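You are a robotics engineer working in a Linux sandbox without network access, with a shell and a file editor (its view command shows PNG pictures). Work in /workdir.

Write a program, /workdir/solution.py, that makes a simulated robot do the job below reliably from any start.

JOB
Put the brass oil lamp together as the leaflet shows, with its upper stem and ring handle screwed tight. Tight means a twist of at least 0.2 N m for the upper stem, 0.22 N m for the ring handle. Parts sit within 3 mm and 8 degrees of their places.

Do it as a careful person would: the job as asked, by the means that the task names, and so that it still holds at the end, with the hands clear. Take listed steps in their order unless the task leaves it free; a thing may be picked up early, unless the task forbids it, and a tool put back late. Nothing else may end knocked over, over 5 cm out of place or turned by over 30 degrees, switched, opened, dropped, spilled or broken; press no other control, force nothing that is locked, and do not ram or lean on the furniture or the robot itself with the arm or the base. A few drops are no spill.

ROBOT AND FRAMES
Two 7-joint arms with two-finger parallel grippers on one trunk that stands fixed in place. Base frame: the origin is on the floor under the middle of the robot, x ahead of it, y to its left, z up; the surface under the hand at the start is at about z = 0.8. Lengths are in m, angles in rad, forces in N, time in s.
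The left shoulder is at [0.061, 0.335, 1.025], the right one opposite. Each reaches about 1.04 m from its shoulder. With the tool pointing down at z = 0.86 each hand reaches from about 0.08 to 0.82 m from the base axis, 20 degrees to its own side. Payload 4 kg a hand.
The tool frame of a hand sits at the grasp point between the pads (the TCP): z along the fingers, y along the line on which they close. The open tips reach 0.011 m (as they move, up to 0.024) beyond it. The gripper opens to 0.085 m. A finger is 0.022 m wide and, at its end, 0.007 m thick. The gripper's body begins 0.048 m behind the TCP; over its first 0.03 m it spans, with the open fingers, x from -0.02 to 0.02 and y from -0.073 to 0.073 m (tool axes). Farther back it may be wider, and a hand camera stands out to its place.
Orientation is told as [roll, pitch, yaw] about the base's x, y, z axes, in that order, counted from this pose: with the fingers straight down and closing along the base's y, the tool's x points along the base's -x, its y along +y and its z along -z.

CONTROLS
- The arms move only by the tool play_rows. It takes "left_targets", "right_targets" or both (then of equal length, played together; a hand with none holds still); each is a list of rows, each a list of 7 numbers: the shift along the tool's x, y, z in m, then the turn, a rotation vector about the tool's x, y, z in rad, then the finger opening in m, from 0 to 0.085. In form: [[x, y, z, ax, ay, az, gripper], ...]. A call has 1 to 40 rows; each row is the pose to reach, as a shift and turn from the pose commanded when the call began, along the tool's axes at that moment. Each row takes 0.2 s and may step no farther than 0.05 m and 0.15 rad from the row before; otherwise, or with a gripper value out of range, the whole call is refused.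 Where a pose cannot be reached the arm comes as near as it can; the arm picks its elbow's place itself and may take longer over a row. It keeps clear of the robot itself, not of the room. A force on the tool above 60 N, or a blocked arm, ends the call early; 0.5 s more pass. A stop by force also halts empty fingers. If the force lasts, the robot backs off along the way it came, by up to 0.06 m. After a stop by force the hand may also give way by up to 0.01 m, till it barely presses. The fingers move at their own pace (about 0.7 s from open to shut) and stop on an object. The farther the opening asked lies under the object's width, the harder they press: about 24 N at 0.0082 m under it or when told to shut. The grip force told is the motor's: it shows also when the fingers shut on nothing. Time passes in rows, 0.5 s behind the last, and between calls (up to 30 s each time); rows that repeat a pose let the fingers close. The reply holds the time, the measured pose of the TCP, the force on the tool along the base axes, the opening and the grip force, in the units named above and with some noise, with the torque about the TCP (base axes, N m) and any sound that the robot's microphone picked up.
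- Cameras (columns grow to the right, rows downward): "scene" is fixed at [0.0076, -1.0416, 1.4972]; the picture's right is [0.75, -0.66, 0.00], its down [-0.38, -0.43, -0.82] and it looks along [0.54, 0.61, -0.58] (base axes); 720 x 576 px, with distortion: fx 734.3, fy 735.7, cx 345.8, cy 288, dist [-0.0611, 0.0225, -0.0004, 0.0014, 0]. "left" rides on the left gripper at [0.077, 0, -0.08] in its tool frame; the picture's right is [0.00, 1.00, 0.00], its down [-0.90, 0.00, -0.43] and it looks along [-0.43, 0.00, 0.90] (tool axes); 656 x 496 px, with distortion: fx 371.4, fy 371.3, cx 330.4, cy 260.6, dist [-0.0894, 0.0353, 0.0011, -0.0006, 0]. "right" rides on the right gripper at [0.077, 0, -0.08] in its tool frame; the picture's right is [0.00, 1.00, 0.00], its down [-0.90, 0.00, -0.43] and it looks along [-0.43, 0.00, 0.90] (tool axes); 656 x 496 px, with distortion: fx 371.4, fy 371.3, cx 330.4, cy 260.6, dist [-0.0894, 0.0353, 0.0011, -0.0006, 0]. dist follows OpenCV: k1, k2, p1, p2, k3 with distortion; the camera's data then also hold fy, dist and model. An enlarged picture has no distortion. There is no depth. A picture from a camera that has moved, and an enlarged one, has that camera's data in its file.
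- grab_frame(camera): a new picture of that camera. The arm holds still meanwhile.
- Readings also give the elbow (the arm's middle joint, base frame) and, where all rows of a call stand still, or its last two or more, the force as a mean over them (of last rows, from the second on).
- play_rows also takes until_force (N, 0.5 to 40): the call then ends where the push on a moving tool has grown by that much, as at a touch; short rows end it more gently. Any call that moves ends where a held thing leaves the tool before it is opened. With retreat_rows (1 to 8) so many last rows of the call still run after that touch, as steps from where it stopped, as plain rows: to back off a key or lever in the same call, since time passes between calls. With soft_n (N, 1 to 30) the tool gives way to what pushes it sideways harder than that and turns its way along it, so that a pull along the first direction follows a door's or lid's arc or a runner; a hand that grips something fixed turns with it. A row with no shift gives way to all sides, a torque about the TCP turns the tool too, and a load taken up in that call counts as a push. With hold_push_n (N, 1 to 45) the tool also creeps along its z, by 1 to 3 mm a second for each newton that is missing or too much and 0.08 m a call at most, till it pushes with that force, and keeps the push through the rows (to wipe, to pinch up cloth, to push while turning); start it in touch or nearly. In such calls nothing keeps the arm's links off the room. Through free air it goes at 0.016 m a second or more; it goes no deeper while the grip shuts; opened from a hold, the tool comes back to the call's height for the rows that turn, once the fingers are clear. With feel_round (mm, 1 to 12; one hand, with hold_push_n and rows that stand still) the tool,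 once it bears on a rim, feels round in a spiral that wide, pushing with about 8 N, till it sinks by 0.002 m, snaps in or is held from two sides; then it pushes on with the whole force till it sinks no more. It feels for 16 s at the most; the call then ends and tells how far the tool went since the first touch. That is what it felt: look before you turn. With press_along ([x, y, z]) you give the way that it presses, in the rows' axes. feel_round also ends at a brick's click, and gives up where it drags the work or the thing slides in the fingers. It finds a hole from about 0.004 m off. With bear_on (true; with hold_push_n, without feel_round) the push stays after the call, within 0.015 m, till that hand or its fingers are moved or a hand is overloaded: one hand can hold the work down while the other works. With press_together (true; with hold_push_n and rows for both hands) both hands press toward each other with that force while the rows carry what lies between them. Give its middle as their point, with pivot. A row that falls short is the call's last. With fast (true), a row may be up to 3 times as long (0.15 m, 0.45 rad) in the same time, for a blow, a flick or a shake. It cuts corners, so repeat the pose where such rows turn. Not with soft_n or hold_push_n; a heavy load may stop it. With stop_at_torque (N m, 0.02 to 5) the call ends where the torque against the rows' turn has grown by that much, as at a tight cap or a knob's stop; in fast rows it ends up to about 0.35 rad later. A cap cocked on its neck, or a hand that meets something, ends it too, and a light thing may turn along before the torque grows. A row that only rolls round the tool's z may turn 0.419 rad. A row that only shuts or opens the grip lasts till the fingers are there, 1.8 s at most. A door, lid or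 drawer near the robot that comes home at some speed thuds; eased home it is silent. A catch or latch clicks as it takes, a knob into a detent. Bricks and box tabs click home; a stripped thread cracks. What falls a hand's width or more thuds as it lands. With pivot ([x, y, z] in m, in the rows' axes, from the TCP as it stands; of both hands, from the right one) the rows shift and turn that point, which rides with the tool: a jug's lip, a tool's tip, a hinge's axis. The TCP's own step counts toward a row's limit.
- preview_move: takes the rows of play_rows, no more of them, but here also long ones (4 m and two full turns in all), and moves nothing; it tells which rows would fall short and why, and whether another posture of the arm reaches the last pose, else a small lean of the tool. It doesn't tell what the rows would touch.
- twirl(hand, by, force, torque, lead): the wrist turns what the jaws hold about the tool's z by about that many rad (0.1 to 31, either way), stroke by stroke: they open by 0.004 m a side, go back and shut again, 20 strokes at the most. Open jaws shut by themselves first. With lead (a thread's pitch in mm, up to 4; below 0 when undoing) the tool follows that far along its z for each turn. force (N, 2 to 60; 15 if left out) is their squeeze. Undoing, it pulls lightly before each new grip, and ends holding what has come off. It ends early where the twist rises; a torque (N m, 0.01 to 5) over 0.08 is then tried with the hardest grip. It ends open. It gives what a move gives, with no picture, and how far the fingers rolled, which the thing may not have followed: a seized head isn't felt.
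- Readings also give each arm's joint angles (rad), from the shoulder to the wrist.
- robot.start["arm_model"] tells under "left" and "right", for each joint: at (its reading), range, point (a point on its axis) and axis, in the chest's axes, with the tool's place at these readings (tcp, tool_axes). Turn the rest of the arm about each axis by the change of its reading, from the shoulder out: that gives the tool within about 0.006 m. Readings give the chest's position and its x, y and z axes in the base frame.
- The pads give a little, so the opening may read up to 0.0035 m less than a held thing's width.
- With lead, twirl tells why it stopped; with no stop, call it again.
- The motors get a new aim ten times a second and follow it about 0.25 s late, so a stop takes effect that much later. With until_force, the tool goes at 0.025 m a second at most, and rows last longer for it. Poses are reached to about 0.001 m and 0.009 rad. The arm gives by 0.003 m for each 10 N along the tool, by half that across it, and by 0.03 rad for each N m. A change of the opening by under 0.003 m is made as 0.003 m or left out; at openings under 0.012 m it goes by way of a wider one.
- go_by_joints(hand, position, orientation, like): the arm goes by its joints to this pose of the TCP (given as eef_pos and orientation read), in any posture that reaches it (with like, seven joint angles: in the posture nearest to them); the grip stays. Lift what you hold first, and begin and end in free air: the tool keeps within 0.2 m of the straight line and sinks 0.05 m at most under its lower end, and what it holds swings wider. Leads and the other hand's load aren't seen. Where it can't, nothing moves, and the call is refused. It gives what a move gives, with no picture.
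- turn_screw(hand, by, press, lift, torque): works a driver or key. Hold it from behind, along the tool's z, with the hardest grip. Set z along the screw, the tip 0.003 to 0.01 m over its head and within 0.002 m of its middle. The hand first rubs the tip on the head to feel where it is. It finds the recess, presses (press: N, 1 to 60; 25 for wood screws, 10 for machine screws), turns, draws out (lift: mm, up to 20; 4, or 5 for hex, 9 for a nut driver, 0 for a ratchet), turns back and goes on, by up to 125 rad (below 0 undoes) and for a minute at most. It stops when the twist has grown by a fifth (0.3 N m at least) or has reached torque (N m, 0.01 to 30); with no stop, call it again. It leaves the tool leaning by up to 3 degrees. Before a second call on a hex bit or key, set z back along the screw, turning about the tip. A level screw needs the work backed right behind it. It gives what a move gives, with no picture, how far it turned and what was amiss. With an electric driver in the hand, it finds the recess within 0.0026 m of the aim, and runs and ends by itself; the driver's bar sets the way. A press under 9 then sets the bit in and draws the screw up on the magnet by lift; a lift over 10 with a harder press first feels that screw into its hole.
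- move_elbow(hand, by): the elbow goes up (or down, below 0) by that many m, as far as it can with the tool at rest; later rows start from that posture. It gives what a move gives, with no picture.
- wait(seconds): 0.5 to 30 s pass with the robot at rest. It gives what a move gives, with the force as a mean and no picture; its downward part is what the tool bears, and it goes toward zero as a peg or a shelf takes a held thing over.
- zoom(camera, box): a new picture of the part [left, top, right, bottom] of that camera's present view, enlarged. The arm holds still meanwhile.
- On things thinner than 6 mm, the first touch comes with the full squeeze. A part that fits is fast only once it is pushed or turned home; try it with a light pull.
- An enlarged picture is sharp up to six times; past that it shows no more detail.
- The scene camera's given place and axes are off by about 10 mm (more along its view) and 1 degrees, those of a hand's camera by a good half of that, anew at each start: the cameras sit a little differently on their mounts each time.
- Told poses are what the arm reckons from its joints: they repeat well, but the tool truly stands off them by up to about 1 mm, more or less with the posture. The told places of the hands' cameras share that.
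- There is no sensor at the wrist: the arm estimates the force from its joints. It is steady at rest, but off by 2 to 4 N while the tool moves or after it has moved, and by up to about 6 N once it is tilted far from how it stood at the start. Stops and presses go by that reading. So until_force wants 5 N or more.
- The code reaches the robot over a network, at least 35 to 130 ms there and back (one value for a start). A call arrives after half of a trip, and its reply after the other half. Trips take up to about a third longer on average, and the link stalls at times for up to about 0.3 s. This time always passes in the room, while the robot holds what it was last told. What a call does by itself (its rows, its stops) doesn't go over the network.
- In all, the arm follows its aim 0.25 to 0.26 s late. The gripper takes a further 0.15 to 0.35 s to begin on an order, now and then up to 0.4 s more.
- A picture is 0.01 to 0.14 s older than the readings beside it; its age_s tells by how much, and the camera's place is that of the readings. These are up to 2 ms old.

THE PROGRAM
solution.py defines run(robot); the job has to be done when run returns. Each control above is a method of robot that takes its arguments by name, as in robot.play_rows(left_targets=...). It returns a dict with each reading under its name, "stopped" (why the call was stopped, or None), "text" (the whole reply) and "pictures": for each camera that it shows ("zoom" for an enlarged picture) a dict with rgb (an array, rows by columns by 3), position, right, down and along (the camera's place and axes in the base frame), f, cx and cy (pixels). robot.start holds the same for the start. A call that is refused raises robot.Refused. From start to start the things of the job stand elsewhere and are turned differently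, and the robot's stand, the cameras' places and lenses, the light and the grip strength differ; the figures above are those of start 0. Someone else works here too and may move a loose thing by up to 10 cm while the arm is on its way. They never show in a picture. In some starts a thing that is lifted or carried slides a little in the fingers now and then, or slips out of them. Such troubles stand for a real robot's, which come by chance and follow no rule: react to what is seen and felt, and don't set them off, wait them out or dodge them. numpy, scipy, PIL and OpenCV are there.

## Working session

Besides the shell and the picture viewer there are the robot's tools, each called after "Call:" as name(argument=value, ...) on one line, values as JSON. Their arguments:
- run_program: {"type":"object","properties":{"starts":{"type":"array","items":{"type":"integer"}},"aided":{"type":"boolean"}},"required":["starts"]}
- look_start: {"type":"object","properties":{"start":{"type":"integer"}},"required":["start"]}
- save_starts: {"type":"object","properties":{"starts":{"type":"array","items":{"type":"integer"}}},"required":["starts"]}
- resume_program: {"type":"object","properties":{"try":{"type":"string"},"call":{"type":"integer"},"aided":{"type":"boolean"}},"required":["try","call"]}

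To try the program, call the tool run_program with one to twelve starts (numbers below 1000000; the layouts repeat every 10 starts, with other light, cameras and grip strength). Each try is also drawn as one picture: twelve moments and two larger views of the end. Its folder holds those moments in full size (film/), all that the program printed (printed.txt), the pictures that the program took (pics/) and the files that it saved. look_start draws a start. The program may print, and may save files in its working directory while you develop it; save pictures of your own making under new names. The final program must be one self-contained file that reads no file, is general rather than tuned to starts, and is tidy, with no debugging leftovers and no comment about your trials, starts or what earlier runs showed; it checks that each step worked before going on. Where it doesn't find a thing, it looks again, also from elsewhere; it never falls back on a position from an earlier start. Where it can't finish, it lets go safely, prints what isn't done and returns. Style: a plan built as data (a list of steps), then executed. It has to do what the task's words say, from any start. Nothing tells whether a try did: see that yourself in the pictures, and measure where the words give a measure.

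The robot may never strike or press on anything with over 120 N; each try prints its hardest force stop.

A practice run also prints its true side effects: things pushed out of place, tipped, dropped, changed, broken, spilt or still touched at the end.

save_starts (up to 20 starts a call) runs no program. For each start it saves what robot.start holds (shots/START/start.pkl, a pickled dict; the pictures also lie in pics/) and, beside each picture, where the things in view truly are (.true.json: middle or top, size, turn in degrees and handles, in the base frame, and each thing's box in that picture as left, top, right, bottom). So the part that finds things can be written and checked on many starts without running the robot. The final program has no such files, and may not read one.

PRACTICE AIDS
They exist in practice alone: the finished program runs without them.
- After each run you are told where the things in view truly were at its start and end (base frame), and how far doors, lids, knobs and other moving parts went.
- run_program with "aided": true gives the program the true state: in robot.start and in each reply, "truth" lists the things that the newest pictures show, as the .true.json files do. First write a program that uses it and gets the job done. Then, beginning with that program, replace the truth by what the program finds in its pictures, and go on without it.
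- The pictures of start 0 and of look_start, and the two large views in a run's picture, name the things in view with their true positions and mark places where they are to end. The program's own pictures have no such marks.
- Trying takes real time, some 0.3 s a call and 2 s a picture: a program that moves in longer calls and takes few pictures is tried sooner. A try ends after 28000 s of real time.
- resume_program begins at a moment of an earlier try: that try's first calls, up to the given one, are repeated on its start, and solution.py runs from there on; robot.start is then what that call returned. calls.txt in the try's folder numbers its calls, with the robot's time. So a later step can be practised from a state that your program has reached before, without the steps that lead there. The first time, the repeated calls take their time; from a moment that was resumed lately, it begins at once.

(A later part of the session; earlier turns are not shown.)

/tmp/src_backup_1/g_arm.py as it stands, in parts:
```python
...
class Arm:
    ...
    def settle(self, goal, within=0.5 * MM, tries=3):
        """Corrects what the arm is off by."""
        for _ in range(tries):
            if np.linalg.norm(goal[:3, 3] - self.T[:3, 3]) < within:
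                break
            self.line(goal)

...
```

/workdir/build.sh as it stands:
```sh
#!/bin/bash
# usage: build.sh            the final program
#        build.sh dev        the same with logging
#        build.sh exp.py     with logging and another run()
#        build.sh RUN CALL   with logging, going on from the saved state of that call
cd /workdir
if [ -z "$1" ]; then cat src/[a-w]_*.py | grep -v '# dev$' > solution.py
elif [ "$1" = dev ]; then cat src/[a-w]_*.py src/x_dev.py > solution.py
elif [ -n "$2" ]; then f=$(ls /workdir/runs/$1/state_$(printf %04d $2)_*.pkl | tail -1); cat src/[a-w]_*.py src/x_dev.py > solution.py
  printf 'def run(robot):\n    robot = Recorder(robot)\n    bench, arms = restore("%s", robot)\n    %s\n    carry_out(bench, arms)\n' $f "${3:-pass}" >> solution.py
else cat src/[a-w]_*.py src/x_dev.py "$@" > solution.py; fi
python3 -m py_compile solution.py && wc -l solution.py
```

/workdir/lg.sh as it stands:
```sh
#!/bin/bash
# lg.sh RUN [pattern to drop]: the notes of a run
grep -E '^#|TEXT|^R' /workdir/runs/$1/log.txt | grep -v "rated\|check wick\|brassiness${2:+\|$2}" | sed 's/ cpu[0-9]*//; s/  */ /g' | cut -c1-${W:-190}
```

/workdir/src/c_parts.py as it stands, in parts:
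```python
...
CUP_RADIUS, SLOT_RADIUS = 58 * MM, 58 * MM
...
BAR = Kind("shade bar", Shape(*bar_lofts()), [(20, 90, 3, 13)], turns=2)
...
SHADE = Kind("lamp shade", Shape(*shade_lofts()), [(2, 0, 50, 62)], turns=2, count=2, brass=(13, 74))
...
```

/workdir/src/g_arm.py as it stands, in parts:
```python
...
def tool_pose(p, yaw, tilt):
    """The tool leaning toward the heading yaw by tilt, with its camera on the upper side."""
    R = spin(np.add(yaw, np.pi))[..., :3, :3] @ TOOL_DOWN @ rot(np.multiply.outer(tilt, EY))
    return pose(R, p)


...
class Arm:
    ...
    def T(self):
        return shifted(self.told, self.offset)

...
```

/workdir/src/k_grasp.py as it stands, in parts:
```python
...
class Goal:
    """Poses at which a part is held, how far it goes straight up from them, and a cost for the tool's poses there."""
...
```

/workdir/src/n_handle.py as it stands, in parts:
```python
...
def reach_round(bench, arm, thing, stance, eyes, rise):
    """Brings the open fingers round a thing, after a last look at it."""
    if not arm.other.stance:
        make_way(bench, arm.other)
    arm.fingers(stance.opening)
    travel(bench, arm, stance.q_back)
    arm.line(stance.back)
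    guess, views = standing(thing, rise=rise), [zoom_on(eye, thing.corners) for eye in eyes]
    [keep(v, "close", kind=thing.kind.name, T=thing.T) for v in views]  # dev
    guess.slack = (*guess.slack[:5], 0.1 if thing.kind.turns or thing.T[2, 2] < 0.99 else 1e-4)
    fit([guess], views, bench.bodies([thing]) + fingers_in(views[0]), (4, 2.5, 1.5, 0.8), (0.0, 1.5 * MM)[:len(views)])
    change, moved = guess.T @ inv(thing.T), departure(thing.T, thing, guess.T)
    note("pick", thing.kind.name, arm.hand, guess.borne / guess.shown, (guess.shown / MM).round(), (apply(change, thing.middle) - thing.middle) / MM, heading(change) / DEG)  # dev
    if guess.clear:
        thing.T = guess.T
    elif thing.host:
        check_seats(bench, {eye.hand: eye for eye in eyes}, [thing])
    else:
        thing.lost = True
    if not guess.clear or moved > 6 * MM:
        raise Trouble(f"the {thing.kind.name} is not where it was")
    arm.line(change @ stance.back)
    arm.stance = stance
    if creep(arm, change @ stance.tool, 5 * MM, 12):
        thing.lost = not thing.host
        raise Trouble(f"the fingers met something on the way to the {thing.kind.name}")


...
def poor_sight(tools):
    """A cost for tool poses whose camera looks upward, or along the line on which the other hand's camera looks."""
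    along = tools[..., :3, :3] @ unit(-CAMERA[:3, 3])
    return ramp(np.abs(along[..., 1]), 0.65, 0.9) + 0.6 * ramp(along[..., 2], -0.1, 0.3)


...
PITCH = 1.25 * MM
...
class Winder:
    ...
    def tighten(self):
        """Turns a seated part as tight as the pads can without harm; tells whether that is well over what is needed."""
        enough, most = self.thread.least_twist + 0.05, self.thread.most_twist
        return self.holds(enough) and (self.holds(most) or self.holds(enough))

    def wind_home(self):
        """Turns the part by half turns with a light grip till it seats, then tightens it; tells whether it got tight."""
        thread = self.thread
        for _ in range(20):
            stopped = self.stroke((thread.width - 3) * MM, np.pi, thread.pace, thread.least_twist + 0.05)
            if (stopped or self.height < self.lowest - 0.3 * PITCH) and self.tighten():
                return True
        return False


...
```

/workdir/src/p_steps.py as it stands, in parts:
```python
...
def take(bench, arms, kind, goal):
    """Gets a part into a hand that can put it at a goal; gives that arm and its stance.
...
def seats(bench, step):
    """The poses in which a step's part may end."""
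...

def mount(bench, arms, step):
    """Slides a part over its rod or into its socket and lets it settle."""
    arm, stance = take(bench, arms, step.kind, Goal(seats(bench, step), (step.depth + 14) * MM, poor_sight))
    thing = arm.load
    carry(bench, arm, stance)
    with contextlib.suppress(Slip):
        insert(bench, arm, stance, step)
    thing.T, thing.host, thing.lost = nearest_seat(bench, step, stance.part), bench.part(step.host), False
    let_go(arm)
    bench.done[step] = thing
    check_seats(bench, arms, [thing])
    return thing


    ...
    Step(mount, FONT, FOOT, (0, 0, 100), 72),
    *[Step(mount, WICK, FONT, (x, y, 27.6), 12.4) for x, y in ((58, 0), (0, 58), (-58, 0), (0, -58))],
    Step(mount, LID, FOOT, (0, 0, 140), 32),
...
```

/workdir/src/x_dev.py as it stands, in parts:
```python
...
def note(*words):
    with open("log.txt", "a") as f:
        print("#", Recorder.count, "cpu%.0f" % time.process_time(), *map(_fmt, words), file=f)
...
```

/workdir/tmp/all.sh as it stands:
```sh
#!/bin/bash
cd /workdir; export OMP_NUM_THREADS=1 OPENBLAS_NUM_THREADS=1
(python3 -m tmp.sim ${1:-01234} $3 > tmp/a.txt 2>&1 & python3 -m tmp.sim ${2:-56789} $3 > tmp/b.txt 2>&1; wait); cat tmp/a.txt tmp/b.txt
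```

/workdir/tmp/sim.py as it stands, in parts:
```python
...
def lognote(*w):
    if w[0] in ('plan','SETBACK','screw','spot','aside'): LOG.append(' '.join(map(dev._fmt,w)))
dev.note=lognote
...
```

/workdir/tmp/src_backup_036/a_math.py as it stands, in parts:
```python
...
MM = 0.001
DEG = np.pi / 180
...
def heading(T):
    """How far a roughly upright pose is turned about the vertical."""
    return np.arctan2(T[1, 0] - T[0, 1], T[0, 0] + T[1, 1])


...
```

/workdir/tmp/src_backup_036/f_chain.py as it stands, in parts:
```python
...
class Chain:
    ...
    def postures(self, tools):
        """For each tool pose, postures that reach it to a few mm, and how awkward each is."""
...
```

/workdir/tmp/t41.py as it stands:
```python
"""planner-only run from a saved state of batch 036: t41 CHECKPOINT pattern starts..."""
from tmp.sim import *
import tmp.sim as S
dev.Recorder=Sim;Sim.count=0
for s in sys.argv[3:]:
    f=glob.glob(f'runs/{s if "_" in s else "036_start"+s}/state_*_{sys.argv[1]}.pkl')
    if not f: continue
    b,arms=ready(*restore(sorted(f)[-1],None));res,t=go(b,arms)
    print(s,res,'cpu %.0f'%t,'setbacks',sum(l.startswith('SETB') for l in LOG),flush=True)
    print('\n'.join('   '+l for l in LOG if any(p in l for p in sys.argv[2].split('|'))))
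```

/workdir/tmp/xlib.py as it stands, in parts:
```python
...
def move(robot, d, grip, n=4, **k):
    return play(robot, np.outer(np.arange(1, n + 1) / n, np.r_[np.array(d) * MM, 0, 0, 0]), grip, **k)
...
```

```bash
cd /workdir && cat > tmp/e1.py <<'EOF'
from tmp.ed import *
sub('p_steps', '''def mount(bench, arms, step):
    """Slides a part over its rod or into its socket and lets it settle."""
    arm, stance = take(bench, arms, step.kind, Goal(seats(bench, step), (step.depth + 14) * MM, poor_sight))
''', '''def slot_reach(bench, arms, bars):
    """For each pose of the bar, a cost for how awkwardly the arm on the shades' side gets to its two slots."""
    arm = arms["left" if sum(thing.T[1, 3] for thing in bench.things if thing.kind is SHADE) > 0 else "right"]
    tools = tool_pose([[(x, 0, 0.095)] for x in (SLOT_RADIUS, -SLOT_RADIUS)], np.array([90, -90]) * DEG, 30 * DEG)
    costs = arm.chain.postures((bars[:, None, None] @ tools).reshape(-1, 4, 4))[1].reshape(len(bars), 2, -1).min(2)
    note("slots", arm.hand, costs.ravel(), [heading(T) / DEG for T in bars])  # dev
    return 2 * np.minimum(costs, 3).sum(1)


def mount(bench, arms, step):
    """Slides a part over its rod or into its socket and lets it settle."""
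    poses = seats(bench, step)
    later = slot_reach(bench, arms, poses) if step.kind is BAR else 0.0
    arm, stance = take(bench, arms, step.kind, Goal(poses, (step.depth + 14) * MM, lambda tools: poor_sight(tools) + later))
''')
sub('p_steps', '((58, 0), (0, 58), (-58, 0), (0, -58))', '((58, 0), (-58, 0), (0, 58), (0, -58))')
EOF
python3 -m tmp.e1; sed -i "s/'screw','spot','aside'/'screw','spot','aside','slots','steady'/" tmp/sim.py; export OMP_NUM_THREADS=1 OPENBLAS_NUM_THREADS=1; P='plan shade bar|slots|plan lamp|SETB'; (python3 -m tmp.t41 s11 "$P" 50 52 54 55 > tmp/a.txt 2>&1 & python3 -m tmp.t41 s11 "$P" 56 57 58 59 > tmp/b.txt 2>&1; wait); cat tmp/a.txt tmp/b.txt | cut -c1-160
```

```text
50 ok cpu 11 setbacks 0
   slots right [0.0187 0.0181 0.2753 1.3835 0.0181 0.0187 1.3835 0.2753] (144.11 -125.89 -35.89 54.11)
   plan shade bar 2 1 right 2.34 w20 | tilt 0 az -108 camz -0.00 open 38 c 0.12 | tilt 0 az 178 camz -0.00 open 38 c 1.03
   plan lamp shade 2 1 right 0.50 w2 | tilt 15 az 89 camz 0.26 open 20 c 0.19 | tilt 15 az 54 camz 0.26 open 20 c 0.18
   plan lamp shade 2 1 right 0.33 w2 | tilt 25 az 90 camz 0.42 open 20 c 0.18 | tilt 25 az 54 camz 0.42 open 20 c 0.06
52 ok cpu 17 setbacks 0
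   slots right [0.0257 0.0272 0.0918 0.6864 0.0272 0.0257 0.6864 0.0918] (155.34 -114.66 -24.66 65.34)
   plan shade bar 2 1 left 2.54 w20 | tilt 20 az 0 camz 0.34 open 38 c 0.38 | tilt 20 az -25 camz 0.34 open 38 c 1.02
   plan lamp shade 2 1 right 0.56 w2 | tilt 35 az 90 camz 0.57 open 20 c 0.32 | tilt 35 az 65 camz 0.57 open 20 c 0.20
   plan lamp shade 2 1 right 0.50 w2 | tilt 35 az 90 camz 0.57 open 20 c 0.39 | tilt 35 az 65 camz 0.57 open 20 c 0.07
54 ok cpu 9 setbacks 0
   slots right [0.0173 0.0171 0.2253 0.9866 0.0171 0.0173 0.9866 0.2253] (135.30 -134.70 -44.70 45.30)
   plan shade bar 2 1 right 2.75 w20 | tilt 10 az 2 camz 0.18 open 38 c 0.50 | tilt 10 az -45 camz 0.17 open 38 c 1.06
   plan lamp shade 2 1 right 0.83 w2 | tilt 15 az 90 camz 0.26 open 20 c 0.55 | tilt 15 az 45 camz 0.26 open 20 c 0.16
   plan lamp shade 2 1 right 0.45 w2 | tilt 35 az 90 camz 0.57 open 20 c 0.32 | tilt 35 az 45 camz 0.57 open 20 c 0.09
55 ok cpu 7 setbacks 0
   slots right [0.0694 0.0139 0.5213    inf 0.0139 0.0694    inf 0.5213] (132.01 -137.99 -47.99 42.01)
   plan shade bar 2 1 left 2.88 w20 | tilt 40 az -99 camz 0.64 open 38 c 0.66 | tilt 40 az -48 camz 0.64 open 38 c 0.79
   plan lamp shade 2 1 right 0.46 w2 | tilt 35 az 89 camz 0.57 open 20 c 0.26 | tilt 35 az 42 camz 0.57 open 20 c 0.16
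   plan lamp shade 2 1 right 0.28 w2 | tilt 35 az 89 camz 0.57 open 20 c 0.20 | tilt 35 az 42 camz 0.57 open 20 c 0.04
56 ok cpu 16 setbacks 0
   slots right [0.0489    inf 0.1141 0.687     inf 0.0489 0.687  0.1141] (-173.20 -83.20 6.80 96.80)
   plan shade bar 2 1 left 6.17 w20 | tilt 30 az -78 camz 0.50 open 26 c 2.07 | tilt 30 az -83 camz 0.50 open 38 c 2.70
   plan lamp shade 2 1 right 1.43 w2 | tilt 25 az 90 camz 0.42 open 20 c 0.35 | tilt 25 az 7 camz 0.42 open 20 c 0.94
   plan lamp shade 2 1 right 0.60 w2 | tilt 35 az 90 camz 0.57 open 20 c 0.27 | tilt 35 az 7 camz 0.57 open 20 c 0.25
57 ok cpu 17 setbacks 0
   slots right [0.0165 0.014  0.579  1.7707 0.014  0.0165 1.7707 0.579 ] (134.83 -135.17 -45.17 44.83)
   plan shade bar 2 1 right 2.40 w20 | tilt 0 az -20 camz 0.00 open 38 c 0.10 | tilt 0 az 15 camz 0.00 open 38 c 1.10
   plan lamp shade 2 1 right 0.60 w2 | tilt 35 az 90 camz 0.57 open 20 c 0.35 | tilt 35 az 45 camz 0.57 open 20 c 0.17
   plan lamp shade 2 1 right 0.68 w2 | tilt 25 az 90 camz 0.42 open 20 c 0.52 | tilt 25 az 45 camz 0.42 open 20 c 0.09
58 ok cpu 10 setbacks 0
Traceback (most recent call last):
  File "/workdir/tmp/t41.py", line 8, in <module>
    b,arms=ready(*restore(sorted(f)[-1],None));res,t=go(b,arms)
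                                                     ~~^^^^^^^^
  File "/workdir/tmp/sim.py", line 48, in go
    with contextlib.redirect_stdout(None): dev.carry_out(b,arms)
                                           ~~~~~~~~~~~~~^^^^^^^^
  File "/workdir/src/q_run.py", line 26, in carry_out
    get_bearings(bench, arms, step)
    ~~~~~~~~~~~~^^^^^^^^^^^^^^^^^^^
  File "/workdir/src/q_run.py", line 14, in get_bearings
    search(bench, arms, lost)
    ~~~~~~^^^^^^^^^^^^^^^^^^^
  File "/workdir/src/m_look.py", line 51, in search
    wide.append(arm.frame())
                ~~~~~~~~~^^
  File "/workdir/src/g_arm.py", line 135, in frame
    picture = self.call("grab_frame", camera=self.hand)["pictures"][self.hand]
              ~~~~~~~~~^^^^^^^^^^^^^^^^^^^^^^^^^^^^^^^^
  File "/workdir/src/g_arm.py", line 77, in call
    reply = getattr(self.robot, control)(**arguments)
            ~~~~~~~^^^^^^^^^^^^^^^^^^^^^
AttributeError: 'Sim' object has no attribute 'grab_frame'
   slots right [0.0697 0.0646 1.5125    inf 0.0646 0.0697    inf 1.5125] (154.33 -115.67 -25.67 64.33)
   plan shade bar 2 1 left 2.73 w20 | tilt 10 az -96 camz 0.17 open 38 c 0.55 | tilt 10 az -26 camz 0.17 open 38 c 0.99
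   plan lamp shade 2 1 right 0.47 w2 | tilt 40 az 90 camz 0.64 open 20 c 0.29 | tilt 40 az 64 camz 0.64 open 20 c 0.13
   plan lamp shade 2 1 right 0.53 w2 | tilt 30 az 90 camz 0.50 open 20 c 0.25 | tilt 30 az 64 camz 0.50 open 20 c 0.20
```

```bash
cd /workdir; ./build.sh 036_start51 489 'a = arms["right"]; a.fingers(0.048); a.line(shifted(a.T, 0.045 * UP)); globals().update(ATTEMPTS=2)'
```

```text
2668 solution.py
```

Call:
resume_program(try="036_start51", call=500, aided=true)

```text
start 51: the program ran to its end; ended at 1418 s after 318 calls; force stops 0; side effects: none; picture: runs/047_start51/film.png
truly, at the start (base frame, m): lamp foot middle [0.7, -0.01, 0.886], turned -90.0 degrees; baluster middle [0.585, 0.2, 0.833], turned -90.0 degrees; drip pan middle [0.68, 0.355, 0.821], turned -96.0 degrees; brass bead middle [0.562, 0.123, 0.823], turned -165.0 degrees; oil font middle [0.71, 0.16, 0.834], turned -45.0 degrees; wick holder middle [0.57, 0.32, 0.822], turned -90.0 degrees; wick holder middle [0.57, 0.27, 0.822], turned -90.0 degrees; wick holder middle [0.556, 0.382, 0.808], turned 177.0 degrees; wick holder middle [0.62, 0.27, 0.822], turned -90.0 degrees; font lid middle [0.605, -0.134, 0.824], turned 150.0 degrees; shade bar middle [0.666, -0.206, 0.822], turned -93.0 degrees; fluted collar middle [0.659, -0.337, 0.82], turned -157.0 degrees; lamp shade middle [0.752, -0.181, 0.85], turned -3.0 degrees; lamp shade middle [0.748, -0.256, 0.85], turned -3.0 degrees; upper stem middle [0.567, -0.24, 0.826], turned 90.0 degrees; ring handle middle [0.711, -0.264, 0.822], turned -39.0 degrees
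truly, at the end (base frame, m): lamp foot middle [0.583, -0.035, 0.886], turned -76.0 degrees; baluster middle [0.583, -0.035, 0.847], turned -110.0 degrees; drip pan middle [0.583, -0.035, 0.874], turned 140.0 degrees; brass bead middle [0.583, -0.035, 0.891], turned -148.0 degrees; oil font middle [0.583, -0.035, 0.92], turned -32.0 degrees; wick holder middle [0.633, -0.065, 0.946], turned -93.0 degrees; wick holder middle [0.554, -0.085, 0.946], turned -156.0 degrees; wick holder middle [0.614, 0.015, 0.946], turned 71.0 degrees; wick holder middle [0.534, -0.005, 0.946], turned -123.0 degrees; font lid middle [0.583, -0.035, 0.95], turned 106.0 degrees; shade bar middle [0.583, -0.035, 1.008], turned -32.0 degrees; fluted collar middle [0.583, -0.034, 1.02], turned -50.0 degrees; lamp shade middle [0.534, -0.004, 1.039], turned -32.0 degrees; lamp shade middle [0.632, -0.065, 1.039], turned -32.0 degrees; upper stem middle [0.583, -0.035, 0.998], turned -108.0 degrees; ring handle middle [0.583, -0.035, 1.053], turned 31.0 degrees
```

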